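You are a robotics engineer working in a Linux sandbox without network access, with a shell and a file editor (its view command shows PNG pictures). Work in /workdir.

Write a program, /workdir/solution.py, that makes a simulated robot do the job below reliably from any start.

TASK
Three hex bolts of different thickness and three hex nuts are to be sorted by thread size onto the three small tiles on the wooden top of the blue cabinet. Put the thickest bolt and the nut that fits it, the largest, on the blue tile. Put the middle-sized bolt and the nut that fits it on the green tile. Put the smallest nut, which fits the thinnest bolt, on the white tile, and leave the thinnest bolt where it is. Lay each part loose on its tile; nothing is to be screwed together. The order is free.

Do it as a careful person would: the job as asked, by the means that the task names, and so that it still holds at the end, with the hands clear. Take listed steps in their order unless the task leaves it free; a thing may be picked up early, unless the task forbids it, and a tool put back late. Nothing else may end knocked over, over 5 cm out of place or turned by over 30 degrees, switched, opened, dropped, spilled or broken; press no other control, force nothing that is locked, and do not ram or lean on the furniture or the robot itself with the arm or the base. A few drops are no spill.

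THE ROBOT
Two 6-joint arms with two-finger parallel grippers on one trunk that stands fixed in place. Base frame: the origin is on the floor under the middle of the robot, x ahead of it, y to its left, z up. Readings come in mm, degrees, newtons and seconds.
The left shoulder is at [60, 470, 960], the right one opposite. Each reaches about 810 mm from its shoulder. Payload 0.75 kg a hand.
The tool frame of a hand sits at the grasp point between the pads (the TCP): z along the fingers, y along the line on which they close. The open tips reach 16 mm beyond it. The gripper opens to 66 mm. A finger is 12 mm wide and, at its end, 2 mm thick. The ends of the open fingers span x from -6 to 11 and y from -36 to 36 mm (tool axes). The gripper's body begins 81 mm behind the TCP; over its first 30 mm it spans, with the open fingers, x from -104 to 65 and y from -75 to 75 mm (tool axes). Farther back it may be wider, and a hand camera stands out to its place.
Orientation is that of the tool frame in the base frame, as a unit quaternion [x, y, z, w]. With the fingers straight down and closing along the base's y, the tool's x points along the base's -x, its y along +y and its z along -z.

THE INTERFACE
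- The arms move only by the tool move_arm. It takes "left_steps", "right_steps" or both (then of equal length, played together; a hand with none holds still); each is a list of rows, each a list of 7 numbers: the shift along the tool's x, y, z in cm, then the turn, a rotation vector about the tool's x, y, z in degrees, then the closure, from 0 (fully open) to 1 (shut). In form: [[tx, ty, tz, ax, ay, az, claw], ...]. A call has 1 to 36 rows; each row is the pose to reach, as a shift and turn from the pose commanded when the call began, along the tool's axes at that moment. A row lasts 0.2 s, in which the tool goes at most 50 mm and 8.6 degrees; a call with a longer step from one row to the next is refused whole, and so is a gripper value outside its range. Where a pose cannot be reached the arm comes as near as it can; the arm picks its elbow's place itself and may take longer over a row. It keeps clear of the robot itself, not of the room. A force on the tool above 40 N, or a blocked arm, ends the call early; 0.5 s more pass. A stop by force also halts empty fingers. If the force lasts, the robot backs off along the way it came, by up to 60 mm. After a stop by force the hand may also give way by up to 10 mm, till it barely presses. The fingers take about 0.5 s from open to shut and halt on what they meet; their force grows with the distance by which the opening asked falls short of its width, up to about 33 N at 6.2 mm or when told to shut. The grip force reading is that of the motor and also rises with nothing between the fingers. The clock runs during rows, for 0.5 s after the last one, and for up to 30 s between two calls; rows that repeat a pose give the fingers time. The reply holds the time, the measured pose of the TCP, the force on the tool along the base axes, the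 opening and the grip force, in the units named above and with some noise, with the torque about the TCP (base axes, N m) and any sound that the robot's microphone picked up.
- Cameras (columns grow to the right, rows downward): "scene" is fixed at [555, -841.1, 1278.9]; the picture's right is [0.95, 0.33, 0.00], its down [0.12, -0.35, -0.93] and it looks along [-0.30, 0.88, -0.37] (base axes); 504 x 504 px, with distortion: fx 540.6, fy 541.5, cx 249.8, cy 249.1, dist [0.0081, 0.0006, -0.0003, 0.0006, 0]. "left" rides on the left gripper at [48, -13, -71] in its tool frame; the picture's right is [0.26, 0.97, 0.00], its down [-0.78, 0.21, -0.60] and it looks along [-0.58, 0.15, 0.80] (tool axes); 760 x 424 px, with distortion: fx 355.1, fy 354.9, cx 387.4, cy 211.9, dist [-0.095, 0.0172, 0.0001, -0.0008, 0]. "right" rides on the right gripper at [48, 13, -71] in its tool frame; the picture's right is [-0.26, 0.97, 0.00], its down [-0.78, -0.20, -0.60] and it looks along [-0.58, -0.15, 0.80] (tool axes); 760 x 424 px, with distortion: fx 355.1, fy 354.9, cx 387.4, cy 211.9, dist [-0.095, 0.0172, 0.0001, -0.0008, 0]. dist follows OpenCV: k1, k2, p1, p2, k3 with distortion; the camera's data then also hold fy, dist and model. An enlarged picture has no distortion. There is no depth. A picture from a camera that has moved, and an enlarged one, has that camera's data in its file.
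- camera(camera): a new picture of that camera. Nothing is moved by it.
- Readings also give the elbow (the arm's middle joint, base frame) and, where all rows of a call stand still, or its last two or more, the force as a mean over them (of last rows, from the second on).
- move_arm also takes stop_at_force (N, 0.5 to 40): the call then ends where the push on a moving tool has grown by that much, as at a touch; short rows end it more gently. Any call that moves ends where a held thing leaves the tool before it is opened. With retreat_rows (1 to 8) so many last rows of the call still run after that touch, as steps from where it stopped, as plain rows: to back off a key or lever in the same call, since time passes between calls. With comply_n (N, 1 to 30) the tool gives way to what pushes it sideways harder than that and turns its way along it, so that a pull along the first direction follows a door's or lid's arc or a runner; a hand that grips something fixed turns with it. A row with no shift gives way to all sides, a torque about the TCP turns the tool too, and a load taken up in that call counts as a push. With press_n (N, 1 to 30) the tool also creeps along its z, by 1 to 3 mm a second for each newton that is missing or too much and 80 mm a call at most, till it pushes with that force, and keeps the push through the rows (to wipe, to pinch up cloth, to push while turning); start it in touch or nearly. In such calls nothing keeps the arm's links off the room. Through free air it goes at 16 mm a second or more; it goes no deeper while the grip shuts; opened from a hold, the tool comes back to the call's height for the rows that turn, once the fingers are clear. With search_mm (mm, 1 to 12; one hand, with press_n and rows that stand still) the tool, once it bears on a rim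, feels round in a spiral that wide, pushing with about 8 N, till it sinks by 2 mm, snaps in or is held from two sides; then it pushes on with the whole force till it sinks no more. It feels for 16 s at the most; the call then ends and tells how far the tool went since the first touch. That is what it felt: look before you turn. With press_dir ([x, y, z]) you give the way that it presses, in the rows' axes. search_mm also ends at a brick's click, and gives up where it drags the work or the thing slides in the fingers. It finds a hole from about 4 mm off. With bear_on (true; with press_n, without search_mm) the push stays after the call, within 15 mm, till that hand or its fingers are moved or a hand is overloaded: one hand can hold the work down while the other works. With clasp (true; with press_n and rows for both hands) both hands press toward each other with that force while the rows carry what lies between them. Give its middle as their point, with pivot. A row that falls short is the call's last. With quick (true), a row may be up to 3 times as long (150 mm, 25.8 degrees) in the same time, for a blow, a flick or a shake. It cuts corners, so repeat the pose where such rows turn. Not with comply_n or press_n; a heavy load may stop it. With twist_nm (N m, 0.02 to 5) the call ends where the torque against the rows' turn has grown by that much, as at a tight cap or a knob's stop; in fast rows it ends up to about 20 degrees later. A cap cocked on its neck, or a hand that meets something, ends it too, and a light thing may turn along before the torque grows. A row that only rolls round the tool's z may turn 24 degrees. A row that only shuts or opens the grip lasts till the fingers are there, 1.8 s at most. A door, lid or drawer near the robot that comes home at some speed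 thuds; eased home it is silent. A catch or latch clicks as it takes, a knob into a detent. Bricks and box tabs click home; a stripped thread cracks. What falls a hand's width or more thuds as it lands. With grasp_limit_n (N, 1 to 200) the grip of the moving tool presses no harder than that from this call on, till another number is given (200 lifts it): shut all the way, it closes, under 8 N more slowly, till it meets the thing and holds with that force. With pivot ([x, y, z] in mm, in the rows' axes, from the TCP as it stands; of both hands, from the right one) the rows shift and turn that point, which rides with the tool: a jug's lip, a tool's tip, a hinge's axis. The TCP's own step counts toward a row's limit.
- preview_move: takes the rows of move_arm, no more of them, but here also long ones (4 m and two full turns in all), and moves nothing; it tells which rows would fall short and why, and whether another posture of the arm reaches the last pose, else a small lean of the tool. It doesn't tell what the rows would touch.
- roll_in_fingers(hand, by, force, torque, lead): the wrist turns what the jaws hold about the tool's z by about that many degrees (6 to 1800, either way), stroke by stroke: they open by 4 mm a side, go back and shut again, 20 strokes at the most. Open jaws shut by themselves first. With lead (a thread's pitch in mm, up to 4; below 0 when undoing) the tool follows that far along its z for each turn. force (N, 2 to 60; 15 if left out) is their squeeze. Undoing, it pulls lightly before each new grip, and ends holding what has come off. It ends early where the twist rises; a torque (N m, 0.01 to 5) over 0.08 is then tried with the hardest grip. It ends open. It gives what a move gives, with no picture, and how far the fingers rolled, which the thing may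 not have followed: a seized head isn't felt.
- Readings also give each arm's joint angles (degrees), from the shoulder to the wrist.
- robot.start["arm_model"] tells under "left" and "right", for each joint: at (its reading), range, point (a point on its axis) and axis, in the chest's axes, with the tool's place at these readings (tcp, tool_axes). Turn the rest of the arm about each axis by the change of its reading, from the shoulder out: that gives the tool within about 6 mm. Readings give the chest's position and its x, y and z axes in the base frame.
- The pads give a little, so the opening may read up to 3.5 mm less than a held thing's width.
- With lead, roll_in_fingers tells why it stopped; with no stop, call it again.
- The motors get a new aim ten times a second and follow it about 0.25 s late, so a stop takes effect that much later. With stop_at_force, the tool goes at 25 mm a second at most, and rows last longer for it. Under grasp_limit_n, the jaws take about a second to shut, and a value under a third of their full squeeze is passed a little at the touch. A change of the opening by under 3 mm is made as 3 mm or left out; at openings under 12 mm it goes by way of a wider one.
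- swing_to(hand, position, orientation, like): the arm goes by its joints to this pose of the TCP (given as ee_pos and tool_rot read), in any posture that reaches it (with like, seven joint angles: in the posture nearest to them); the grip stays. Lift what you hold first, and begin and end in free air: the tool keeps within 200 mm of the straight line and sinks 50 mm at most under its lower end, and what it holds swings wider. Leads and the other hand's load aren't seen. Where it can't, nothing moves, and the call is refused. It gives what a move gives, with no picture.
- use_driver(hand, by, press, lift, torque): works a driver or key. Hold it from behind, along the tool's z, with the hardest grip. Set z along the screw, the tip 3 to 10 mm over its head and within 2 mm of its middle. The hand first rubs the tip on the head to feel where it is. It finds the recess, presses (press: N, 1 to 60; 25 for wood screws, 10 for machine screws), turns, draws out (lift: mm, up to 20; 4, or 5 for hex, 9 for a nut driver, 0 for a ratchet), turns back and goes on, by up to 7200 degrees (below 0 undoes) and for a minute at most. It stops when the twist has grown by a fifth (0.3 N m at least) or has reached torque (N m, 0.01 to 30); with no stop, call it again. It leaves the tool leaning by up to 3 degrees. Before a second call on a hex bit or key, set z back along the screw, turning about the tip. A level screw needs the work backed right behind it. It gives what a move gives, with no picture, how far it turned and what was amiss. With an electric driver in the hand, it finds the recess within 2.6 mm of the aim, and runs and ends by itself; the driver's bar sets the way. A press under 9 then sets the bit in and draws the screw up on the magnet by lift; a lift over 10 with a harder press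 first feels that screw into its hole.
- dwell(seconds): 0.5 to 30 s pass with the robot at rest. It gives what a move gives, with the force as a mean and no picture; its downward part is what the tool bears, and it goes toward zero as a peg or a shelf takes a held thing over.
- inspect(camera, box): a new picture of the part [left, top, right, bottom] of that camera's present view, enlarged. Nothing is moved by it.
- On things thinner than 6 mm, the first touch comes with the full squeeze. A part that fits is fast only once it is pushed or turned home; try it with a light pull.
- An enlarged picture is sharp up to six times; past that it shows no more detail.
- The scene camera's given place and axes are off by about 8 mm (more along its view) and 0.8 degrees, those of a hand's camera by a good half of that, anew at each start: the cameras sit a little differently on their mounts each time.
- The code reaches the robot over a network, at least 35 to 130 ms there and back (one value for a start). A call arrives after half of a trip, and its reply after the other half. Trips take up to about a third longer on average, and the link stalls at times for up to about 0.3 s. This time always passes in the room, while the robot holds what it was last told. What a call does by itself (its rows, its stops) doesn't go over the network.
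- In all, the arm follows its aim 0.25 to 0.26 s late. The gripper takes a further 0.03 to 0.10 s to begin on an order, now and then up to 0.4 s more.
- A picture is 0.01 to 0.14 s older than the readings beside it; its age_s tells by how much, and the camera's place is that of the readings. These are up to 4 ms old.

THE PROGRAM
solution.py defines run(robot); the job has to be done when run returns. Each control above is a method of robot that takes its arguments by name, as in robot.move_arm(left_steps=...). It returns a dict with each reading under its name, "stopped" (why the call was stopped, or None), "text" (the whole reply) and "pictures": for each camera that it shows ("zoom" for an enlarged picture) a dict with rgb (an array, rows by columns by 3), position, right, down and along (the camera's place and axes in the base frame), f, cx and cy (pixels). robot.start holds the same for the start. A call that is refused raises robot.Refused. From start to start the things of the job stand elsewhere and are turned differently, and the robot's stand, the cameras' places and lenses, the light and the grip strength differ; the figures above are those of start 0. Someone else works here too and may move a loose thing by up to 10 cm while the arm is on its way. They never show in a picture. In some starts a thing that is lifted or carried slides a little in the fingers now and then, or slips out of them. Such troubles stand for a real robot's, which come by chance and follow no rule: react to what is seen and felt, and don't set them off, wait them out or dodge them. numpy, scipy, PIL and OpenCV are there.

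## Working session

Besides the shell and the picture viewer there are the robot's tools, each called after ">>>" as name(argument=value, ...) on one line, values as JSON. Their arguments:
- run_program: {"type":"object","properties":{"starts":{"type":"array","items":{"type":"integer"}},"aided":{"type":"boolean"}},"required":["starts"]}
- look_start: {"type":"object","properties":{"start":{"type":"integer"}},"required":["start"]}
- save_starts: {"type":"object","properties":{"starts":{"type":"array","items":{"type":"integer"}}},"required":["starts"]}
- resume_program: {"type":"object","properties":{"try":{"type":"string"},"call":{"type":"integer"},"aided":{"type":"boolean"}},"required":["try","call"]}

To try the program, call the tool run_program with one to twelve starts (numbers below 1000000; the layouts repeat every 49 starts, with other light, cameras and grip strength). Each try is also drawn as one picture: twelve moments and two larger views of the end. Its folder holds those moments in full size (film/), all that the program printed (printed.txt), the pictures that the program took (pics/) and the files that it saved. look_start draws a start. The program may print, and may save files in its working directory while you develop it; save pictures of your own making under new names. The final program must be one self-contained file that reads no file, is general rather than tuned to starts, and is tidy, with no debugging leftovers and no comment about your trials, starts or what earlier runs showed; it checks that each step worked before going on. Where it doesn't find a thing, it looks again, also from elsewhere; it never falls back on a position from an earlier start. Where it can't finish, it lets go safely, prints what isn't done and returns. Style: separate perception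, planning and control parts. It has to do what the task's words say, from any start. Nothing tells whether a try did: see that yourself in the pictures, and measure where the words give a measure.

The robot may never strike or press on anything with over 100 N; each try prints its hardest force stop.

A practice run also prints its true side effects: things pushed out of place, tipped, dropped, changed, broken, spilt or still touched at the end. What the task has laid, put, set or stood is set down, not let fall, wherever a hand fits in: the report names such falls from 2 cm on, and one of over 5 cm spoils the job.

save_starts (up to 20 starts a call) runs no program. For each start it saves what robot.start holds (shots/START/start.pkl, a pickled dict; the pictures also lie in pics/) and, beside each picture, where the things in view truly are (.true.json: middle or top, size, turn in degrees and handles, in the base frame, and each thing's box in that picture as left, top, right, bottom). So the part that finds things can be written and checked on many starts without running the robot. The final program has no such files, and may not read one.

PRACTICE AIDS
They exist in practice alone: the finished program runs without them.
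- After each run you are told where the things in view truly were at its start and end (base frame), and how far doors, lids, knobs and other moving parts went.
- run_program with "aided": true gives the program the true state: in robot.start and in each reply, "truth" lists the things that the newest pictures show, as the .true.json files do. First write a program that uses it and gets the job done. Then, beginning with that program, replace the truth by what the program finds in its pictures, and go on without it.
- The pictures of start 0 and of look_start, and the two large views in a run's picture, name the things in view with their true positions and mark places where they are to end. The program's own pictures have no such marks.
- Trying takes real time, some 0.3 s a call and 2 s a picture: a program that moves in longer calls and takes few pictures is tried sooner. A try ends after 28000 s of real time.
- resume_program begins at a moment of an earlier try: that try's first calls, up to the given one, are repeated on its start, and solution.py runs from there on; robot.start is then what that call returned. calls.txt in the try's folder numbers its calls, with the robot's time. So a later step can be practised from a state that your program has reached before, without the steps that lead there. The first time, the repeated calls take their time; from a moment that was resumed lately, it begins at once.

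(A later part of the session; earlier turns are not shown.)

View /workdir/runs/024_start32/film.png

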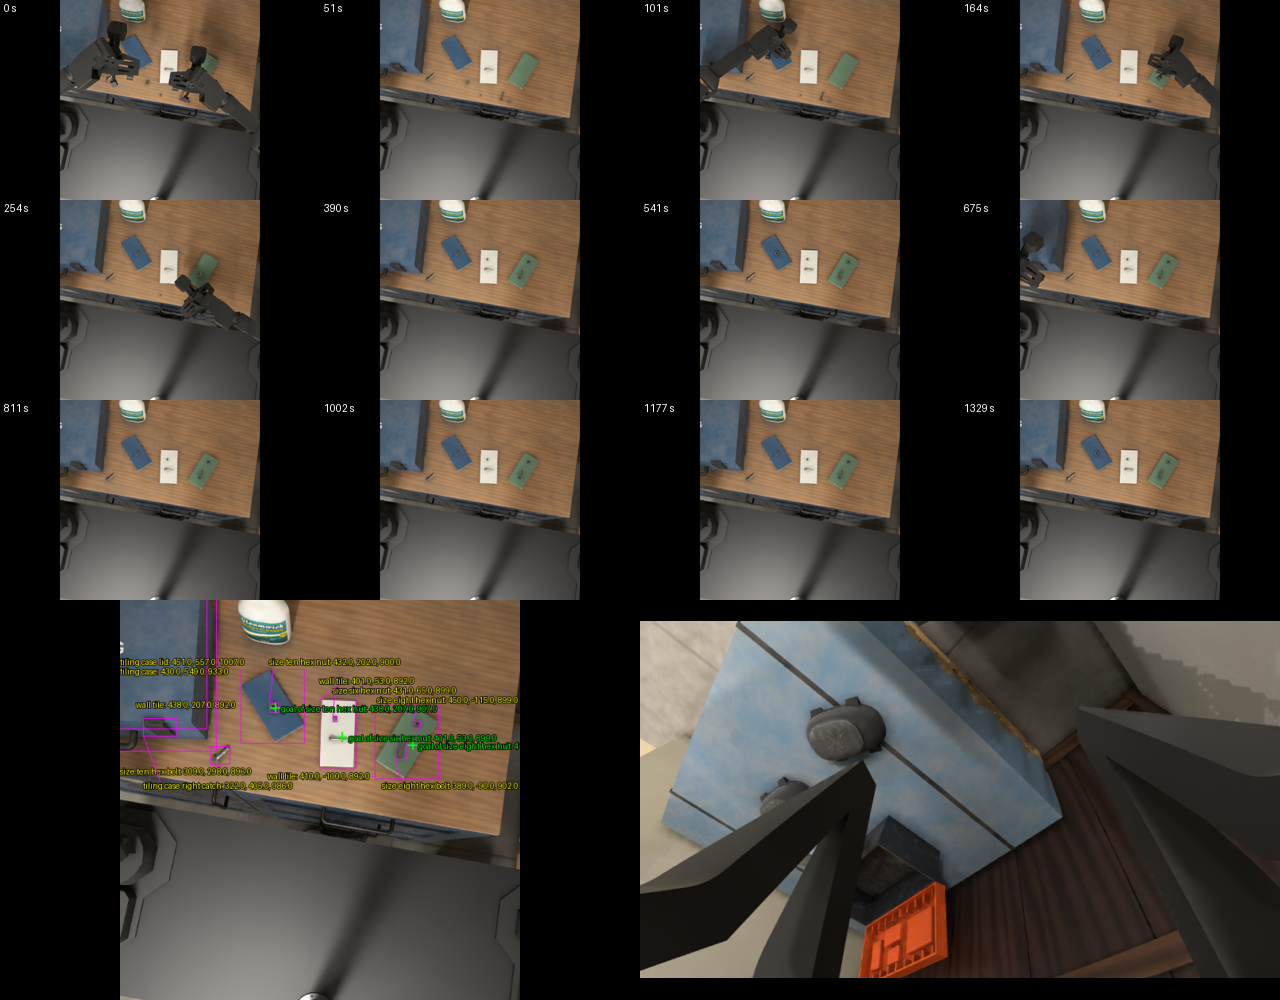

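```bash
cd /workdir && ls dev dev/src && cat dev/build.sh dev/dev.sh && sed -n 1,420p solution.py
```

```text
dev:
build.sh
col.py
cols.pkl
common.py
core.py
core_old.py
dev.sh
ed.py
f1.py
fing.py
fstat.py
geo.py
inject.py
inject2.py
k2.py
kin.py
lag.py
lv1.py
lv2.py
lv3.py
lv4.py
mont.py
pk.py
rec.py
rec_only.py
s1.py
s2.py
s3.py
show.py
src
src_007
src_009
src_013
t1.py
t10.py
t2.py
t3.py
t4.py
t5.py
t6.py
t7.py
t8.py
t9.py
top1.py
top2.py
treg.py
tstat.py
v
wrap.py
z0.pkl
z1.pkl
z1.py
z2.pkl
z2.txt
z3.pkl
z3.txt
zreg.py
zset.pkl
zset.py

dev/src:
10_geometry.py
20_models.py
30_views.py
40_finding.py
45_survey.py
50_kinematics.py
60_planning.py
70_control.py
80_hand.py
#!/bin/sh
cd /workdir/dev; cat src/[0-9]*.py > core.py
#!/bin/sh
cd /workdir/dev; ./build.sh; cat core.py wrap.py > ../solution.py; cd ..; python3 -B -c "import solution"
"""Sorts hex bolts and nuts by thread size onto the blue, green and white tiles.

Perception  finds the tiles by colour and size, and tells the parts apart by fitting
            their outlines to enlarged pictures. The result is a chart of the top.
Planning    chooses the arm, the grasp and a free place on the tile.
Control     homes in on a part with the hand's camera, feels for the surface, checks
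            the grip's width, carries the part low and sets it down by touch.

Lengths are in mm and angles in degrees; a pose is a 4 x 4 matrix.
"""

import functools
import itertools
from collections import Counter
from contextlib import suppress
from dataclasses import dataclass, replace

import cv2
import numpy as np
from scipy.optimize import linear_sum_assignment
from scipy.spatial import cKDTree
from scipy.spatial.transform import Rotation

# =============================================================================
# The job and its things
# =============================================================================

JOB = [(("bolt", 10), "blue"), (("nut", 10), "blue"),
       (("bolt", 8), "green"), (("nut", 8), "green"),
       (("nut", 6), "white")]

NAMES = [(kind, size) for kind in ("nut", "bolt") for size in (6, 8, 10)]
FLATS, BORE, NUT_HEIGHT, HEAD_HEIGHT = 1.6, 0.76, 0.85, 0.7  # times the thread size
SHANK_LENGTH = 35.0
TILE_LENGTH, TILE_WIDTH, TILE_HEIGHT = 150.0, 75.0, 8.0

FULL_OPENING = 66.0
TIP_REACH = 16.0
SIDES = {"left": 1, "right": -1}
UP = np.array([0.0, 0.0, 1.0])


class Setback(Exception):
    """A step has not worked; the robot has to look afresh and plan anew."""


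# =============================================================================
# Geometry
# =============================================================================

def turn(axis, degrees):
    """The pose that turns about the x, y or z axis."""
    i, j = {"x": (1, 2), "y": (2, 0), "z": (0, 1)}[axis]
    cos, sin = np.cos(np.radians(degrees)), np.sin(np.radians(degrees))
    pose = np.eye(4)
    pose[i, i], pose[i, j], pose[j, i], pose[j, j] = cos, -sin, sin, cos
    return pose


def shift(x, y, z):
    pose = np.eye(4)
    pose[:3, 3] = x, y, z
    return pose


def nudged(pose, by=(0, 0, 0), spin=(0, 0, 0)):
    """The pose shifted, and turned about its own origin, along the outer axes."""
    result = pose.copy()
    result[:3, :3] = Rotation.from_rotvec(spin, degrees=True).as_matrix() @ pose[:3, :3]
    result[:3, 3] += by
    return result


def spin_between(pose, other):
    """The rotation vector, in the outer axes, that turns `pose` into `other`."""
    return Rotation.from_matrix(other[:3, :3] @ pose[:3, :3].T).as_rotvec(degrees=True)


def carry(pose, points):
    return np.asarray(points, float) @ pose[:3, :3].T + pose[:3, 3]


def heading(vector):
    return np.degrees(np.arctan2(vector[1], vector[0]))


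def wrapped(degrees, period=360.0):
    return (degrees + period / 2) % period - period / 2


def unit(vectors):
    return vectors / np.maximum(np.linalg.norm(vectors, axis=-1, keepdims=True), 1e-9)


def flat_distance(a, b):
    return np.linalg.norm(np.asarray(a)[..., :2] - np.asarray(b)[..., :2], axis=-1)


def shortfall(value, wanted):
    return np.maximum(0, wanted - value)


def sample_segments(segments, spacing):
    """Evenly spaced points on line segments, and the direction at each."""
    points, directions = [], []
    for a, b in segments:
        count = max(1, round(np.linalg.norm(b - a) / spacing))
        points.append(a + (np.arange(count)[:, None] + 0.5) / count * (b - a))
        directions.append(np.tile(unit(b - a), (count, 1)))
    return np.vstack(points), np.vstack(directions)


# =============================================================================
# Perception: models of the parts
# =============================================================================

class Prism:
    """A regular prism along the x axis of `pose`, with a flat side down."""

    def __init__(self, sides, width, start, end, pose):
        self.width, self.round = width, sides > 6
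        self.ends = carry(pose, [[start, 0, 0], [end, 0, 0]])
        faces = np.arange(sides) * 2 * np.pi / sides
        corners = faces + np.pi / sides
        radius = width / 2 / np.cos(np.pi / sides)
        self.rims = [carry(pose, np.c_[np.full(sides, x), radius * np.sin(corners),
                                       radius * np.cos(corners)]) for x in (start, end)]
        normals = np.vstack([np.c_[0 * faces, np.sin(faces), np.cos(faces)], [-1, 0, 0], [1, 0, 0]])
        self.normals = normals @ pose[:3, :3].T
        self.offsets = np.r_[np.full(sides, width / 2), -start, end] + self.normals @ pose[:3, 3]

    def rim_edges(self):
        return [edge for rim in self.rims for edge in zip(rim, np.roll(rim, 1, axis=0))]

    def side_edges(self, eye):
        """The long edges; of a round prism, the two that bound it as seen from `eye`."""
        if not self.round:
            return list(zip(*self.rims))
        aside = unit(np.cross(self.ends[1] - self.ends[0], eye - self.ends[0])) * self.width / 2
        return [self.ends + aside, self.ends - aside]

    def hides(self, points, eye):
        depth = self.offsets - 0.1 - points @ self.normals.T
        rate = (eye - points) @ self.normals.T + 1e-9
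        enters = np.where(rate < 0, depth / rate, 0).max(axis=1)
        leaves = np.where(rate > 0, depth / rate, 1).min(axis=1)
        return np.maximum(enters, 0) < leaves


class Model:
    """A nut or bolt as it rests on the plane z = 0, to be pinched above the origin along y."""

    def __init__(self, kind, size, lying):
        flats, nut_height, head_height = FLATS * size, NUT_HEIGHT * size, HEAD_HEIGHT * size
        self.name, self.kind = (kind, size), kind
        self.usual = lying == (kind == "bolt")
        upright = turn("y", -90) @ turn("x", 30)
        bore = []
        if kind == "nut":
            on_side = shift(0, -nut_height / 2, flats / 2) @ turn("z", 90) @ turn("x", 30)
            rest = on_side if lying else upright
            self.prisms = [Prism(6, flats, 0, nut_height, rest)]
            bore = Prism(6, BORE * size, 0, nut_height, rest).rim_edges()
            self.grip_width = nut_height if lying else flats
            self.symmetry = 180 if lying else 60
        else:
            droop = np.degrees(np.arctan2((flats - size) / 2, SHANK_LENGTH))
            rest = shift(0, 0, head_height) @ upright
            if lying:
                rest = shift(-0.37 * SHANK_LENGTH, 0, flats / 2) @ turn("y", droop)
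            self.prisms = [Prism(6, flats, -head_height, 0, rest),
                           Prism(16, size, 0, SHANK_LENGTH, rest)]
            self.grip_width = size if lying else flats
            self.symmetry = 360 if lying else 60
        self.grip_headings = range(0, 360, 180 if lying else 60)
        self.points = np.vstack([ring for prism in self.prisms
                                 for ring in np.linspace(*prism.rims, 7 if prism.round else 2)])
        self.middle = (self.points.min(axis=0) + self.points.max(axis=0)) / 2
        self.height = self.points[:, 2].max()
        self.radius = np.linalg.norm(self.points - self.middle, axis=1).max()
        self.heading_step = min(6, round(75 / self.radius))
        rims = [edge for prism in self.prisms for edge in prism.rim_edges()]
        self.edges = sample_segments(rims + bore + self.prisms[0].side_edges(None), flats / 10)

    def outline(self, eye):
        """Points on the edges that can be seen from `eye`, and the edges' directions."""
        points, directions = self.edges
        for shank in self.prisms[1:]:
            more = sample_segments(shank.side_edges(eye), 3.0)
            points, directions = np.vstack([points, more[0]]), np.vstack([directions, more[1]])
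        hidden = np.any([prism.hides(points, eye) for prism in self.prisms], axis=0)
        end_on = np.abs(directions @ unit(eye - self.middle)) > 0.94
        return points[~hidden & ~end_on], directions[~hidden & ~end_on]


MODELS = [Model(*name, lying) for name in NAMES for lying in (False, True)]


class FingerTips:
    """The outline of both fingertips as a hand's camera sees it, in the frame between the tips."""

    HALF_WIDTH, THICKNESS = 5.0, 2.0

    def __init__(self, opening):
        near = np.array([self.HALF_WIDTH, opening / 2, 0])
        far, outer = near * [-1, 1, 1], near + [0, self.THICKNESS, 0]
        edges = np.array([[near, far], [near, outer],
                          [outer, outer + [2.4, 3.7, -10]], [far, far + [-3.3, 0.9, -10]]])
        self.edges = sample_segments(np.vstack([edges, edges * [1, -1, 1]]), 1.0)
        self.middle = np.zeros(3)
        bulk = np.array([[x * half_width, opening / 2 + y, z] for x in (-1, 1)
                         for half_width, thickness, z in ((5.5, 2.5, 0), (17, 19, -40))
                         for y in (-0.3, thickness)])
        root = np.array([[x, opening / 2 + y, z] for x in (-25, 14) for y in (2, 45) for z in (-38, -70)])
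        self.hulls = [hull * [1, y, 1] for hull in (bulk, root) for y in (-1, 1)]

    def outline(self, eye):
        return self.edges


@dataclass
class Part:
    model: Model
    pose: np.ndarray
    score: float

    @property
    def place(self):
        return self.pose[:3, 3]

    @property
    def middle(self):
        return carry(self.pose, self.model.middle)

    @property
    def points(self):
        return carry(self.pose, self.model.points)

    @property
    def heading(self):
        return heading(self.pose[:, 0])

    def pierces(self, other):
        """Whether this part's axis runs through the other part."""
        axis = np.vstack([np.linspace(*prism.ends, 9) for prism in self.model.prisms])
        local = carry(np.linalg.inv(other.pose) @ self.pose, axis)
        return any((local @ prism.normals.T < prism.offsets + 1.5).all(axis=1).any()
                   for prism in other.model.prisms)


# =============================================================================
# Perception: cameras, pictures and edge fitting
# =============================================================================

class Camera:
    """The lens of a picture, standing at `pose` or else where the picture says."""

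    def __init__(self, picture, pose=None):
        self.lens = np.array([[picture["f"], 0, picture["cx"]],
                              [0, picture.get("fy", picture["f"]), picture["cy"]], [0, 0, 1.0]])
        self.distortion = np.asarray(picture.get("dist", np.zeros(5)), float)
        self.size = np.array(picture["rgb"].shape[1::-1])
        if pose is None:
            pose = shift(*picture["position"])
            pose[:3, :3] = Rotation.from_matrix(
                np.c_[picture["right"], picture["down"], picture["along"]]).as_matrix()
        self.pose = pose

    @property
    def eye(self):
        return self.pose[:3, 3]

    def project(self, points):
        seen = (np.asarray(points, float) - self.eye) @ self.pose[:3, :3] @ self.lens.T
        return seen[..., :2] / np.maximum(seen[..., 2:], 1.0)

    def on_level(self, pixels, height):
        """Where the rays through these pixels meet the level plane at `height`."""
        pixels = np.asarray(pixels, float)
        rays = np.concatenate([pixels, np.ones_like(pixels[..., :1])], axis=-1)
        rays = rays @ np.linalg.inv(self.lens).T @ self.pose[:3, :3].T
        return self.eye + rays * (height - self.eye[2]) / np.minimum(rays[..., 2:], -1e-3)

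    def scale(self, point):
        """Pixels per mm at a point."""
        return self.lens[0, 0] / max((point - self.eye) @ self.pose[:3, 2], 1.0)

    def shows(self, points, margin=0):
        pixels = self.project(points)
        return ((pixels >= margin) & (pixels <= self.size - 1 - margin)).all(axis=-1)

    def box_around(self, point, radius):
        """The part of the raw picture that holds a ball around the point."""
        seen = (point - self.eye) @ self.pose[:3, :3]
        pixel = cv2.projectPoints(seen[None], np.zeros(3), np.zeros(3),
                                  self.lens, self.distortion)[0].ravel()
        half = np.clip(radius * self.scale(point), self.size.min() / 12, self.size.min() / 2)
        pixel = np.clip(pixel, half, self.size - half)
        return [int(value) for value in np.r_[pixel - half, pixel + half]]


class View(Camera):
    """A picture without distortion. `free` marks where the robot's fingers are not in the way."""

    def __init__(self, picture, pose=None, blockers=()):
        super().__init__(picture, pose)
        self.rgb = np.ascontiguousarray(picture["rgb"], dtype=np.uint8)
        if self.distortion.any():
            self.rgb = cv2.undistort(self.rgb, self.lens, self.distortion)
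        self.free = np.ones(self.rgb.shape[:2], bool)
        for hull in blockers:
            self.free &= ~self.cover(hull)
        image = self.rgb.astype(np.float32)
        detail = cv2.GaussianBlur(image, (0, 0), 1.0) - 0.8 * cv2.GaussianBlur(image, (0, 0), 3.0)
        slopes = [cv2.Sobel(detail, -1, *order) for order in ((1, 0), (0, 1))]
        steepness = np.sqrt((slopes[0] ** 2 + slopes[1] ** 2).sum(axis=2))
        clear_edge = 6.0 + 2.0 * np.median(steepness)
        self.slopes = [slope / clear_edge for slope in slopes]

    def cover(self, points):
        """The pixels that the convex hull of these points covers."""
        mask = np.zeros(self.rgb.shape[:2], np.uint8)
        pixels = np.clip(self.project(points), -2e4, 2e4).round().astype(np.int32)
        return cv2.fillConvexPoly(mask, cv2.convexHull(pixels), 1) > 0

    def edge_pixels(self, shape, pose):
        """Visible edge points of a shape: places, pixels and unit normals in the picture."""
        points, directions = shape.outline(carry(np.linalg.inv(pose), self.eye))
        places = carry(pose, points)
        pixels = self.project(places)
        along = unit(self.project(carry(pose, points + 0.1 * directions)) - pixels)
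        return places, pixels, along[:, ::-1] * [1, -1]

    def edge_strength(self, pixels, normals, offsets):
        """How strong an edge runs across each normal at each offset; 1 is a clear edge."""
        spots = pixels[:, None] + offsets[None, :, None] * normals[:, None]
        across = 0
        for step in (-1.5, 0, 1.5):
            at = (spots + step * normals[:, None, ::-1] * [1, -1]).astype(np.float32)
            for axis, slope in enumerate(self.slopes):
                across += cv2.remap(slope, at, None, cv2.INTER_CUBIC) * normals[:, axis, None, None]
        return np.linalg.norm(across, axis=2) / 3

    def crests(self, pixels, normals, offsets):
        """How clearly, from 0 to 1, an edge runs across each normal at just that offset."""
        here, *beside = (self.edge_strength(pixels, normals, offsets + step) for step in (0, -2.5, 2.5))
        return saturated(1.5 * np.maximum(0, here - 0.8 * np.maximum(*beside)))

    def is_free(self, pixels):
        inside = ((pixels >= 0) & (pixels <= self.size - 1)).all(axis=-1)
        at = np.clip(pixels, 0, self.size - 1).round().astype(int)
        return inside & self.free[at[..., 1], at[..., 0]]


def saturated(strength):
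    return strength ** 2 / (1 + strength ** 2)


class EdgeSearch:
    """Slides outlines over a window of a view to find where most edges agree with them."""

    DIRECTIONS = 12

    def __init__(self, view, centre, radius):
        self.view = view
        self.scale = view.scale(centre)
        self.cell = max(1, round(0.45 * self.scale))
        side = int(2 * radius * self.scale / self.cell) * self.cell
        self.corner = (view.project(centre) - side / 2).round()
        cut = np.c_[np.eye(2), -self.corner]
        slope_x, slope_y = (cv2.warpAffine(slope, cut, (side, side)) for slope in view.slopes)
        xx, xy, yy = ((a * b).sum(axis=2) for a, b in
                      ((slope_x, slope_x), (slope_x, slope_y), (slope_y, slope_y)))
        facing, strength = np.arctan2(2 * xy, xx - yy) / 2, saturated(np.sqrt(xx + yy) / 1.5)
        self.maps = np.array([
            cv2.resize(cv2.GaussianBlur(strength * np.cos(facing - angle) ** 16, (0, 0), 0.6 * self.cell),
                       None, fx=1 / self.cell, fy=1 / self.cell, interpolation=cv2.INTER_AREA)
            for angle in np.arange(self.DIRECTIONS, dtype=np.float32) * np.pi / self.DIRECTIONS])

    def slide(self, shape, pose, reach):
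        """The best agreement within `reach` mm of `pose`, and the shift in pixels that gives it."""
        _, pixels, normals = self.view.edge_pixels(shape, pose)
        facing = np.arctan2(normals[:, 1], normals[:, 0]) / np.pi * self.DIRECTIONS
        steps = int(np.ceil(reach * self.scale / self.cell))
        windows = np.lib.stride_tricks.sliding_window_view(self.maps, (2 * steps + 1,) * 2, (1, 2))
        cells = ((pixels + 0.5 - self.corner) // self.cell).astype(int) - steps
        cells = np.clip(cells, 0, windows.shape[1] - 1)
        total = windows[facing.round().astype(int) % self.DIRECTIONS, cells[:, 1], cells[:, 0]].mean(axis=0)
        row, column = np.unravel_index(total.argmax(), total.shape)
        return total[row, column], (np.array([column, row]) - steps) * self.cell


def fit_edges(view, shape, pose, give_z, give_tilt, give_yaw=30.0, catch=0.9):
    """Draws a shape's outline onto the nearest edges. Returns its pose and the share that fits.

    The `give` values say by how many mm or degrees the first pose may be wrong;
    edges within about `catch` mm pull at first.
    """
    scale = view.scale(pose[:3, 3])
    stiffness = np.diag(1 / np.array([30, 30, give_z, give_tilt, give_tilt, give_yaw]) ** 2)
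    change = np.zeros(6)
    for reach in np.maximum(1.2, scale * np.geomspace(catch, 0.15, 7)):
        places, pixels, normals = view.edge_pixels(shape, pose)
        offsets = np.linspace(-2 * reach, 2 * reach, 33)
        strength = view.edge_strength(pixels, normals, offsets)
        peak = (strength[:, 1:-1] >= strength[:, :-2]) & (strength[:, 1:-1] > strength[:, 2:])
        appeal = peak * saturated(strength[:, 1:-1] / 1.5) * np.exp(-(offsets[1:-1] / reach) ** 2 / 2)
        misfit = offsets[1:-1][appeal.argmax(axis=1)]
        weight = appeal.max(axis=1) ** 2 * view.is_free(pixels) / (0.8 * reach) ** 2
        motions = list(np.eye(3)) + [np.radians(np.cross(axis, places - pose[:3, 3])) for axis in np.eye(3)]
        effect = np.array([((view.project(places + 0.01 * motion) - pixels) * normals).sum(axis=1) / 0.01
                           for motion in motions])
        step = np.linalg.solve(effect * weight @ effect.T + stiffness,
                               effect * weight @ misfit - stiffness @ change)
        change += step
        pose = nudged(pose, step[:3], step[3:])
    _, pixels, normals = view.edge_pixels(shape, pose)
    free = view.is_free(pixels)
    return pose, view.crests(pixels, normals, np.zeros(1))[free].sum() / max(free.sum(), 0.6 * len(free))
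```

```bash
cd /workdir && md5sum solution.py dev/core.py && cat dev/src/40_finding.py dev/src/45_survey.py
```

```text
3e9f7daf401e7e67f64db1d4c271719b  solution.py
3e9f7daf401e7e67f64db1d4c271719b  dev/core.py
# =============================================================================
# Perception: surfaces, tiles and loose parts
# =============================================================================

# Colours are (log red/green, log blue/green); those of the surfaces count from the wood's,
# which takes out the light's and the camera's cast.
WOOD_COLOUR = np.array([0.26, -0.33])
SURFACE_COLOURS = {"blue": (-0.54, 0.53), "green": (-0.45, 0.10), "white": (-0.23, 0.25), "wood": (0, 0)}
TILE_COLOURS = ("blue", "green", "white")
GLAZE_INSET, GLAZE_HEIGHT = 0.7, 3.0
GOOD_FIT, FAIR_FIT, FAINT_FIT = 0.53, 0.42, 0.35


@dataclass
class Tile:
    colour: str
    pose: np.ndarray  # the middle of its top, with x along its length

    @property
    def place(self):
        return self.pose[:3, 3]

    @property
    def corners(self):
        signs = np.array([[1, 1, 0], [-1, 1, 0], [-1, -1, 0], [1, -1, 0]])
        return carry(self.pose, signs * [TILE_LENGTH / 2, TILE_WIDTH / 2, 0])

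    def margins(self, points):
        """How far inside the tile's edge each point lies."""
        local = np.abs((points - self.place) @ self.pose[:3, :2])
        return ([TILE_LENGTH / 2, TILE_WIDTH / 2] - local).min(axis=-1)

    def margin(self, points):
        return self.margins(points).min()


class Blob:
    """Something small that stands out from a surface at the height `support`.

    `evidence` weighs its pixels; `bare` marks all pixels of the view that show plain wood or tile.
    """

    def __init__(self, view, evidence, support, bare):
        self.evidence, self.support, self.bare = evidence, support, bare
        moments = cv2.moments(evidence)
        self.middle = view.on_level(np.array([moments["m10"], moments["m01"]]) / max(moments["m00"], 1e-6),
                                    support + 4)
        self.area = (evidence > 0.2).sum() / view.scale(self.middle) ** 2


def disc(diameter):
    side = 2 * max(1, round(diameter / 2)) + 1
    return cv2.getStructuringElement(cv2.MORPH_ELLIPSE, (side, side))


def distance_from(mask):
    return np.minimum(cv2.distanceTransform((~mask).astype(np.uint8), cv2.DIST_L2, 3), 1e4)


def grown(mask, pixels):
    return distance_from(mask) <= pixels


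def without_gaps(mask, pixels):
    return ~grown(~grown(mask, pixels), pixels)


def patches(mask, least_area):
    """The outlines of a mask's larger patches."""
    outlines = cv2.findContours(mask.astype(np.uint8), cv2.RETR_EXTERNAL, cv2.CHAIN_APPROX_NONE)[0]
    return [outline for outline in outlines if cv2.contourArea(outline) > least_area]


def filled(outline, like):
    return cv2.drawContours(np.zeros(like.shape, np.uint8), [outline], -1, 1, -1) > 0


def wood_colour(colours):
    """The wood's colour under the cast that best explains these colours as wood and tiles."""
    step = 0.02
    bins = np.arange(-1.2, 1.21, step)
    counts = np.histogram2d(*(colours - WOOD_COLOUR + step / 2).T, bins=[bins, bins])[0]
    density = np.sqrt(cv2.GaussianBlur(counts, (0, 0), 1.5))
    support = density + sum(np.roll(density, -np.round(np.array(offset) / step).astype(int), axis=(0, 1))
                            for offset in SURFACE_COLOURS.values())
    casts = np.stack(np.meshgrid(bins[:-1], bins[:-1], indexing="ij"), axis=-1).reshape(-1, 2)
    likelihood = np.exp(-(casts ** 2).sum(axis=1) / 0.2 ** 2 / 2)
    return WOOD_COLOUR + casts[(support.ravel() * likelihood).argmax()]


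@functools.lru_cache(maxsize=4)
def surfaces(view):
    """For the wood and for each tile's colour, the pixels that show it."""
    logs = np.log(cv2.GaussianBlur(view.rgb.astype(np.float32), (0, 0), 0.9) + 4)
    colour, light = logs[..., [0, 2]] - logs[..., 1:2], logs[..., 1]
    usable = view.free & (light > np.log(22))
    colour -= wood_colour(colour[usable][::7])
    distances = np.array([np.hypot(colour[..., 0] - red, colour[..., 1] - blue)
                          for red, blue in SURFACE_COLOURS.values()])
    nearest = np.where(usable & (distances.min(axis=0) < 0.25), distances.argmin(axis=0), -1)
    masks = {name: nearest == index for index, name in enumerate(SURFACE_COLOURS)}
    if masks["wood"].mean() > 0.01:
        masks["white"] &= light > np.median(light[masks["wood"]]) - 0.05
    return masks


def plain_wood(view):
    """The pixels of wood with no edge nearby, so that other wooden things come apart from the top."""
    light = np.log(cv2.GaussianBlur(view.rgb.mean(axis=2, dtype=np.float32), (0, 0), 1.0) + 4)
    return surfaces(view)["wood"] & (cv2.morphologyEx(light, cv2.MORPH_GRADIENT, disc(6)) < 0.25)


def measure_levels(view):
    """For each whole tile in view, its middle on the table, judged by how large it looks."""
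    masks, found = surfaces(view), []
    for colour in TILE_COLOURS:
        for outline in patches(cv2.morphologyEx(masks[colour].astype(np.uint8), cv2.MORPH_OPEN, disc(2)), 500):
            patch = filled(outline, view.free)
            rim = grown(patch, 0.2 * np.sqrt(patch.sum())) & ~grown(patch, 3)
            cut_off = patch[[0, -1]].any() or patch[:, [0, -1]].any() or (grown(patch, 2) & ~view.free).any()
            rays = view.on_level(outline[:, 0], view.eye[2] - 1000) - view.eye
            flat = rays[:, :2].astype(np.float32)
            middle, sides, angle = cv2.minAreaRect(flat)
            smear = GLAZE_HEIGHT / 1000 * np.abs(turn("z", angle)[:2, :2].T @ middle)
            expected = np.array([TILE_LENGTH, TILE_WIDTH])[::1 if sides[0] > sides[1] else -1]
            shares = (expected - 2 * GLAZE_INSET + smear) / sides
            if (not cut_off and masks["wood"][rim].mean() > 0.5 and abs(np.log(shares[0] / shares[1])) < 0.15
                    and cv2.contourArea(flat) > 0.82 * sides[0] * sides[1] and np.hypot(*middle) < 3700):
                top = view.eye + np.r_[middle, -1000] * np.average(shares, weights=expected ** 2)
                found.append(top - UP * (TILE_HEIGHT - GLAZE_HEIGHT / 2))
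    return found


def from_above(view, image, frame, cell, cells):
    """An image that belongs to the view, laid out on a level grid around `frame`'s origin."""
    steps = np.arange(-cells, cells + 1) * cell
    grid = carry(frame, np.stack(np.meshgrid(steps, steps, [0.0], indexing="ij"), axis=-1)[:, :, 0])
    return cv2.remap(image.astype(np.float32), view.project(grid).astype(np.float32), None, cv2.INTER_LINEAR)


def match_tile(view, guess, reach, turns, cell, rim_weight=0.0):
    """The tile near `guess` that best parts its colour from the wood, and how well (2 at best).

    What the view leaves open, as when it shows only one edge, stays as guessed. With a
    `rim_weight`, wood all around counts too, which tells a tile from larger things of its colour.
    """
    masks, rim = surfaces(view), 10.0
    votes = masks[guess.colour].astype(np.float32) - masks["wood"]
    steps = np.arange(-round(reach / cell), round(reach / cell) + 1)
    cells = steps[-1] + round((TILE_LENGTH / 2 + rim) / cell) + 1
    inner, outer = (2 * np.round((np.array([TILE_WIDTH, TILE_LENGTH]) / 2 + more) / cell - 0.5).astype(int) + 1
                    for more in (0, rim))
    best = (-np.inf, 0.0, guess)
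    for angle in turns:
        frame = guess.pose @ turn("z", angle)
        laid = from_above(view, votes, frame, cell, cells)
        inside, whole = (cv2.boxFilter(laid, -1, tuple(box.tolist()), normalize=False) for box in (inner, outer))
        searched = np.ix_(steps + cells, steps + cells)
        glaze, wood = inside[searched] / inner.prod(), (inside - whole)[searched] / (outer.prod() - inner.prod())
        surprise = 0.01 * (steps[:, None] ** 2 + steps ** 2) / steps[-1] ** 2 + 1e-4 * abs(angle)
        score, merit = glaze + wood, glaze + rim_weight * wood - surprise
        i, j = np.unravel_index(merit.argmax(), merit.shape)
        if merit[i, j] > best[0]:
            best = merit[i, j], score[i, j], Tile(guess.colour, frame @ shift(steps[i] * cell, steps[j] * cell, 0))
    return best[2], best[1]


def standing_out(view, region, scale):
    """How much each pixel of a region differs from its surface: fully if metal, a little if dark."""
    image = cv2.GaussianBlur(view.rgb, (0, 0), max(0.5, 0.25 * scale))
    image[~region] = np.median(image[region], axis=0)
    surface = cv2.medianBlur(image, 2 * min(100, round(20 * scale)) + 1).astype(np.float32) + 4
    image, size = image.astype(np.float32) + 4, np.linalg.norm(surface, axis=2)
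    brightness = (image * surface).sum(axis=2) / size ** 2
    tint = np.linalg.norm(image - brightness[..., None] * surface, axis=2) / size
    metal = np.clip(np.maximum((tint - 0.05) / 0.04, (brightness - 1.4) / 0.2), 0, 1)
    return region * np.maximum(metal, 0.3 * np.clip((0.75 - brightness) / 0.15, 0, 1))


def surface_regions(view, scale):
    """Each surface's name and its extent in the picture, with whatever lies on it; tiles first."""
    masks, regions = surfaces(view), []
    for colour in TILE_COLOURS:
        plain = cv2.morphologyEx(masks[colour].astype(np.uint8), cv2.MORPH_OPEN, disc(2 * scale))
        regions += [(colour, filled(cv2.convexHull(outline), plain))
                    for outline in patches(plain, 900 * scale ** 2)]
    wood = np.zeros_like(view.free)
    for outline in patches(masks["wood"], 900 * scale ** 2):
        wood |= filled(outline, wood)
    wood = without_gaps(wood, 12 * scale)
    for colour, region in regions:
        wood &= ~grown(region & masks[colour], 3 * scale + 1)
    return [(name, ~grown(~(region & view.free), scale + 1)) for name, region in regions + [("wood", wood)]]


def find_blobs(view, level, tiles):
    """Small things on the wood and on the known tiles; those well inside a surface come first."""
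    scale = view.scale(view.on_level(view.size / 2, level))
    layers = [(name, region, standing_out(view, region, scale)) for name, region in surface_regions(view, scale)
              if region.any() and (name == "wood" or name in tiles)]
    masks, found = surfaces(view), []
    bare = np.any([masks["wood"]] + [masks[colour] & grown(view.cover(tile.corners), 25 * scale)
                                     for colour, tile in tiles.items()], axis=0)
    for _, _, evidence in layers:
        bare &= evidence < 0.1
    for name, region, evidence in layers:
        solid = cv2.GaussianBlur(np.minimum(evidence, 0.3), (0, 0), max(0.5, 0.8 * scale)) > 0.16
        inside = np.minimum(distance_from(~region) / scale, 12)
        for outline in patches(grown(solid, 2.5 * scale), 0):
            blob = Blob(view, evidence * filled(outline, solid), level + TILE_HEIGHT * (name != "wood"), bare)
            length = max(cv2.minAreaRect(outline)[1]) / view.scale(blob.middle)
            if 12 < blob.area < 2500 and length < 120 and (name == "wood" or tiles[name].margin(blob.middle) > -25):
                found.append((np.average(inside, weights=blob.evidence) * min(blob.area, 100), blob))
    return [blob for _, blob in sorted(found, key=lambda entry: -entry[0])]


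def identify(view, blob, give_tilt):
    """The best fit of each model to a blob."""
    pixels = np.argwhere(blob.evidence > 0.2)[:, ::-1]
    extent = np.linalg.norm(pixels - view.project(blob.middle), axis=1).max() / view.scale(blob.middle)
    search, fits = EdgeSearch(view, blob.middle, max(extent, 35) + 15), []
    for model in MODELS:
        middle = view.on_level(view.project(blob.middle), blob.support + model.middle[2])
        reach = abs(extent - model.radius) + 0.2 * model.radius + 3
        headings = np.arange(0, model.symmetry, model.heading_step)
        trials = fit_part(search, model, middle, headings, reach, 6.0, give_tilt)
        fits.append(best_of(replace(part, score=part.score - doubt(view, part, blob)) for part in trials))
    return fits


def doubt(view, part, blob):
    """A sure fit covers its blob but no bare surface, has surface around it, is seen whole and rests as usual."""
    body = silhouette(view, part, 0)
    beside = distance_from(body) / view.scale(part.middle)
    covered = blob.evidence[beside < 0.7].sum() / blob.evidence.sum()
    unlike_shadow = blob.evidence[blob.evidence > 0.5].sum() / blob.evidence.sum()
    surrounded = share(blob.bare, (beside > 2) & (beside < 8) & view.free)
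    return (0.55 * shortfall(covered / (0.62 + 0.3 * unlike_shadow), 1)
            + 0.7 * shortfall(share(~blob.bare, body), 0.42)
            + 0.6 * shortfall(surrounded, 0.72)
            + 0.2 * (not view.shows(part.points, 5).all()) + 0.12 * (not part.model.usual))


def share(mask, among):
    return (mask & among).sum() / max(among.sum(), 1)


def best_of(parts):
    return max(parts, key=lambda part: part.score)


def silhouette(view, part, margin):
    shapes = [view.cover(carry(part.pose, np.vstack(prism.rims))) for prism in part.model.prisms]
    return grown(np.any(shapes, axis=0), margin * view.scale(part.middle))


def seated(view, part, level, tiles):
    """The part moved along the line of sight till it rests on a tile, or else on the wood."""
    def at(height):
        middle = view.on_level(view.project(part.middle), height + part.model.middle[2])
        return replace(part, pose=shift(*middle) @ turn("z", part.heading) @ shift(*-part.model.middle))

    raised = at(level + TILE_HEIGHT)
    return raised if any(tile.margin(raised.middle) > 0 for tile in tiles.values()) else at(level)


def sight_part(view, expected, reach, rise):
    """The best fit within `reach` mm beside and `rise` mm above or below the expected part."""
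    model, distance, fits = expected.model, np.linalg.norm(expected.middle - view.eye), []
    search = EdgeSearch(view, expected.middle, reach + 1.5 * model.radius + 5)
    headings = expected.heading + np.arange(-24, 25, model.heading_step)
    layers = round(rise / distance * max(model.radius, 14) / 0.9)
    for lift in np.arange(-layers, layers + 1) * rise / max(layers, 1):
        middle = view.on_level(view.project(expected.middle), expected.middle[2] + lift)
        for part in fit_part(search, model, middle, headings, reach, min(rise, 8.0), 3.0):
            surprise = (part.place[2] - expected.place[2]) / distance
            fits.append(replace(part, score=part.score - 4 * surprise ** 2))
    return best_of(fits)


def sight_tile(view, expected):
    """The tile as a close view shows it near its expected place, or None."""
    tile, _ = match_tile(view, expected, 36.0, range(-10, 11, 2), 1.5)
    masks, cell, cells = surfaces(view), 2.0, 50
    glaze, wood = (from_above(view, masks[name], tile.pose, cell, cells) for name in (tile.colour, "wood"))
    steps = np.abs(np.arange(-cells, cells + 1) * cell)
    beyond = np.maximum(steps[:, None] - TILE_LENGTH / 2, steps - TILE_WIDTH / 2)
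    inside, around = beyond < -5, (beyond > 8) & (beyond < 20)
    agreeing, disagreeing = glaze[inside].sum(), wood[inside].sum() + glaze[around].sum()
    return tile if agreeing > max(0.12 * inside.sum(), 4 * disagreeing) else None


def sight_fingers(view, opening):
    """The pose, near the origin, in which a hand's camera sees its own fingertips, and how well they fit."""
    shape, search, trials = FingerTips(opening), EdgeSearch(view, np.zeros(3), 70), []
    for depth in np.arange(-18, 19, 1.5):
        pose = shift(*depth * unit(view.eye))
        agreement, moved = search.slide(shape, pose, 16)
        trials.append((agreement, nudged(pose, view.pose[:3, :2] @ moved / view.scale(pose[:3, 3]))))
    return fit_edges(view, shape, max(trials, key=lambda trial: trial[0])[1], 30.0, 0.6, 0.6)


# =============================================================================
# Perception: the robot's eyes and the chart of the cabinet's top
# =============================================================================

class Eye:
    """The fixed camera. It gives its whole view, or an enlarged one around a point."""

    TILT_ERROR, RANGE = 0.7, np.inf

    def __init__(self, robot, name):
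        self.robot, self.name = robot, name
        self.first_picture = robot.start["pictures"][name]

    def camera(self):
        return Camera(self.first_picture)

    def within_reach(self, places):
        """Those of the places at which a top could be worked on from above."""
        chest = self.robot.start["chest position"]
        return [place for place in places if -250 < place[2] - chest[2] < 30 and flat_distance(place, chest) < 1100]

    def picture(self, point, radius):
        if point is None:
            return self.robot.camera(camera=self.name)["pictures"][self.name]
        box = self.camera().box_around(point, radius)
        return self.robot.inspect(camera=self.name, box=box)["pictures"]["zoom"]

    def look(self, point=None, radius=None):
        return View(self.picture(point, radius))


class HandEye(Eye):
    """A hand's camera. It finds out how it sits on its mount by looking at the open fingertips."""

    TILT_ERROR, RANGE = 3.0, 300.0

    def __init__(self, robot, arm):
        super().__init__(robot, arm.side)
        self.arm = arm
        self.stated_mount = np.linalg.inv(arm.tip) @ Camera(self.first_picture).pose
        self.mount, self.mount_fit = self.stated_mount, 0.7  # one finger alone makes a fit of a half
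        self.load = []  # hulls of what the fingers hold, in the frame between the tips
        self.calibrate(self.first_picture)

    @property
    def calibrated(self):
        return self.mount_fit > 0.88

    def camera(self):
        return Camera(self.first_picture, self.arm.tip @ self.mount)

    def look(self, point=None, radius=None):
        arm, picture = self.arm, self.picture(point, radius)
        arm.reading = nudged(Camera(picture).pose @ np.linalg.inv(self.stated_mount), arm.origin)
        if point is None and not self.calibrated:
            self.calibrate(picture)
        return View(picture, arm.tip @ self.mount,
                    [carry(arm.tip, hull) for hull in FingerTips(arm.opening).hulls + self.load])

    def calibrate(self, picture):
        if self.arm.opening > FULL_OPENING - 2:
            tip, fit = sight_fingers(View(picture, self.stated_mount), self.arm.opening)
            if fit > self.mount_fit:
                self.mount, self.mount_fit = np.linalg.inv(tip) @ self.stated_mount, fit


class Room:
    """The extent of the bare top, and of things that may be tall: whatever is neither wood nor tile."""

    CELL, CELLS = 5.0, 150

    def __init__(self, view, centre, tiles):
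        def laid_out(mask, tile_margin=0):
            mask = np.any([mask] + [grown(view.cover(tile.corners), tile_margin) for tile in tiles], axis=0)
            return from_above(view, mask, shift(*centre), self.CELL, self.CELLS) > 0.5

        self.centre, self.eye = centre, view.eye
        top = without_gaps(laid_out(surfaces(view)["wood"], 3), 4)
        outlines = patches(laid_out(plain_wood(view), 10), 0)
        if outlines:
            top &= grown(without_gaps(filled(max(outlines, key=cv2.contourArea), top), 10), 2)
        behind_top = np.logical_or.accumulate(top) & laid_out(view.free) & ~top
        past_front_edge = np.cumsum(top.sum(axis=1) > 30)[:, None] > 8
        areas = {"standing": ~without_gaps(~behind_top, 2), "unknown": past_front_edge & ~top, "edge": ~top}
        self.distances = {name: (distance_from(area) - distance_from(~area)) * self.CELL
                          for name, area in areas.items()}

    def distance(self, area, points):
        """From what is "standing" on the top, from what is "unknown" beside it, or from any "edge"."""
        cells = ((points - self.centre)[..., :2] / self.CELL).round().astype(int) + self.CELLS
        return self.distances[area][tuple(np.clip(cells, 0, 2 * self.CELLS).T)]

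    def clearance(self, area, points):
        """A point in the air is clear if nothing stands under it, or if the top is seen through it."""
        rays = unit(points - self.eye)
        steepness = np.maximum(-rays[:, 2], 0.01)
        behind = points + rays * ((points[:, 2] - self.centre[2]) / steepness)[:, None]
        return np.maximum(self.distance(area, points), np.minimum(self.distance(area, behind), 0)
                          + np.maximum(self.distance(area, behind), 0) * steepness)


def weighted_drift(drifts, place):
    """How far things appear displaced at a place, judged mostly by the nearest tile."""
    if not drifts:
        return np.zeros(3)
    places, shifts = zip(*drifts)
    return np.average(shifts, axis=0, weights=(flat_distance(places, place) + 30) ** -4)


@dataclass
class Hint:
    """What handling has taught about a place: a weight for or against a part of this name."""
    name: tuple
    place: np.ndarray
    weight: float


class Chart:
    """What lies where on the cabinet's top, gathered from one or more views.

    `centre` is a point on the wood among the tiles; it is measured if it is not known yet.
    """

    def __init__(self, centre, hints):
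        self.centre, self.hints = centre, hints
        self.tiles, self.parts = {}, {}
        self.rooms = []  # one for each view
        self.sightings, self.things = [], []  # each is a list of fits, with the best one first
        self.specks = []  # places of things that fit no model

    @property
    def level(self):
        return self.centre[2]

    @property
    def room(self):
        return self.rooms[0]

    def inset(self, place):
        """How far inside the top's edge a place lies, by the view that shows it best."""
        return max(room.distance("edge", place) for room in self.rooms)

    def clearance(self, area, points):
        """As by the first view, unless another one shows bare top there."""
        return np.max([room.clearance("edge" if index else area, points) for index, room in enumerate(self.rooms)], 0)

    def missing(self):
        """The tiles and parts that have not been seen clearly."""
        return ([colour for colour in TILE_COLOURS if colour not in self.tiles]
                + [name for name in NAMES if name not in self.parts or self.parts[name].score < GOOD_FIT])

    def lies_on(self, name, colour):
        return (name in self.parts and colour in self.tiles
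                and self.tiles[colour].margin(self.parts[name].points) > 0)

    def clutter(self, apart_from):
        """Points on all loose things but one."""
        others = [fits[0].points for fits in self.things if not any(fit is apart_from for fit in fits)]
        specks = [speck for speck in self.specks if flat_distance(apart_from.points, speck).min() > 12]
        return np.vstack([self.centre - 1000 * UP] + others + specks)

    def take_in(self, eye):
        view = eye.look()
        if self.centre is None:
            self.centre = self.measure_centre(eye, view)
        if self.centre is None:
            return
        drifts = self.drifts(view)
        overall = weighted_drift(drifts, view.eye)
        view.pose = nudged(view.pose, -overall)
        self.add_tiles(view)
        self.rooms.append(Room(view, self.centre, self.tiles.values()))
        close_ups = []
        for spot in self.spots(view, eye.RANGE):
            if sum(part.score > GOOD_FIT and part.model.usual for part in self.parts.values()) == len(NAMES):
                break
            drift = weighted_drift(drifts, spot)
            place = spot + overall - drift
            if not any(seen.shows(place, 33 * seen.scale(place)) for seen in close_ups):
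                close_up = eye.look(place + drift, 60)
                close_up.pose = nudged(close_up.pose, -drift)
                self.add_things(close_up, place, eye.TILT_ERROR)
                close_ups.append(close_up)

    def spots(self, view, reach):
        """Places that are worth a close-up: where something stands out, then all over the tiles."""
        spots = [blob.middle for blob in find_blobs(view, self.level, self.tiles)]
        spots += [carry(tile.pose, [x, y, 4]) for tile in self.tiles.values() for x in (0, -50, 50) for y in (-15, 15)]
        return [spot for spot in spots if view.is_free(view.project(spot)) and self.inset(spot) > -10
                and flat_distance(spot, self.centre) < 650 and flat_distance(spot, view.eye) < reach]

    @staticmethod
    def measure_centre(eye, view):
        rough = eye.within_reach(measure_levels(view))
        fine = eye.within_reach(place for middle in rough for place in measure_levels(eye.look(middle, 115))) or rough
        return np.r_[np.mean(fine, axis=0)[:2], np.median(fine, axis=0)[2]] if fine else None

    def drifts(self, view):
        """For each charted tile that a further view shows, its place and how far it appears displaced."""
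        sightings = [(tile, *match_tile(view, tile, 45.0, (-4, 0, 4), 3.0)) for tile in self.tiles.values()]
        return [(tile.place, seen.place - tile.place) for tile, seen, score in sightings if score > 0.8]

    def add_tiles(self, view):
        for colour in set(TILE_COLOURS) - set(self.tiles):
            guess = Tile(colour, shift(*self.centre + TILE_HEIGHT * UP))
            tile, score = match_tile(view, guess, 480.0, range(-90, 90, 5), 3.0, rim_weight=1.0)
            if score > 1.12:
                self.tiles[colour] = match_tile(view, tile, 8.0, range(-4, 5), 1.0)[0]

    def add_things(self, view, target, give_tilt):
        """Identifies what a close-up shows in its middle or at the target."""
        for whole in find_blobs(view, self.level, self.tiles):
            known = [fits[0] for fits in self.things if fits[0].score > GOOD_FIT]
            for _ in range(3):  # parts that lie close together make one blob
                taken = np.any([~view.free] + [silhouette(view, part, 1.5) for part in known], axis=0)
                blob = Blob(view, whole.evidence * ~taken, whole.support, whole.bare)
                central = view.shows(blob.middle, 27 * view.scale(blob.middle))
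                if blob.area < 15 or not (central or flat_distance(blob.middle, target) < 30):
                    break
                fits = [seated(view, part, self.level, self.tiles) for part in identify(view, blob, give_tilt)
                        if share(taken, silhouette(view, part, 0)) < 0.2 + 0.3 * part.model.usual]
                for part in fits:
                    part.score -= 0.02 * shortfall(self.inset(part.middle), 10)
                fits.sort(key=lambda part: -part.score)
                if not fits or fits[0].score < FAINT_FIT:
                    self.specks += [blob.middle] * int(blob.area > 0.8 * whole.area)
                    break
                self.add_thing(fits)
                known.append(fits[0])

    def add_thing(self, fits):
        """Of sightings that would take up the same space, the best one counts."""
        self.sightings.append(fits)
        self.things = []
        for new in sorted(self.sightings, key=lambda sighting: -sighting[0].score):
            if not any(new[0].pierces(old[0]) or old[0].pierces(new[0]) for old in self.things):
                self.things.append(new)
        self.name_things()

    def name_things(self, hopeful=False):
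        """Shares the six names out among the things so that they fit best overall.

        If `hopeful`, names that would be left over also go to things that fit them only faintly.
        """
        merits, fits = np.zeros((len(self.things), len(NAMES))), {}
        for row, thing in enumerate(self.things):
            for part in thing:
                at = row, NAMES.index(part.model.name)
                merit = part.score + sum(hint.weight for hint in self.hints if hint.name == part.model.name
                                         and flat_distance(hint.place, part.place) < 15)
                if merit < FAIR_FIT:
                    merit *= 0.01 * (hopeful and part.score > FAINT_FIT)
                if merit > merits[at]:
                    merits[at], fits[at] = merit, part
        pairs = zip(*linear_sum_assignment(merits ** 2, maximize=True))
        self.parts = {fits[at].model.name: fits[at] for at in pairs if at in fits}
```

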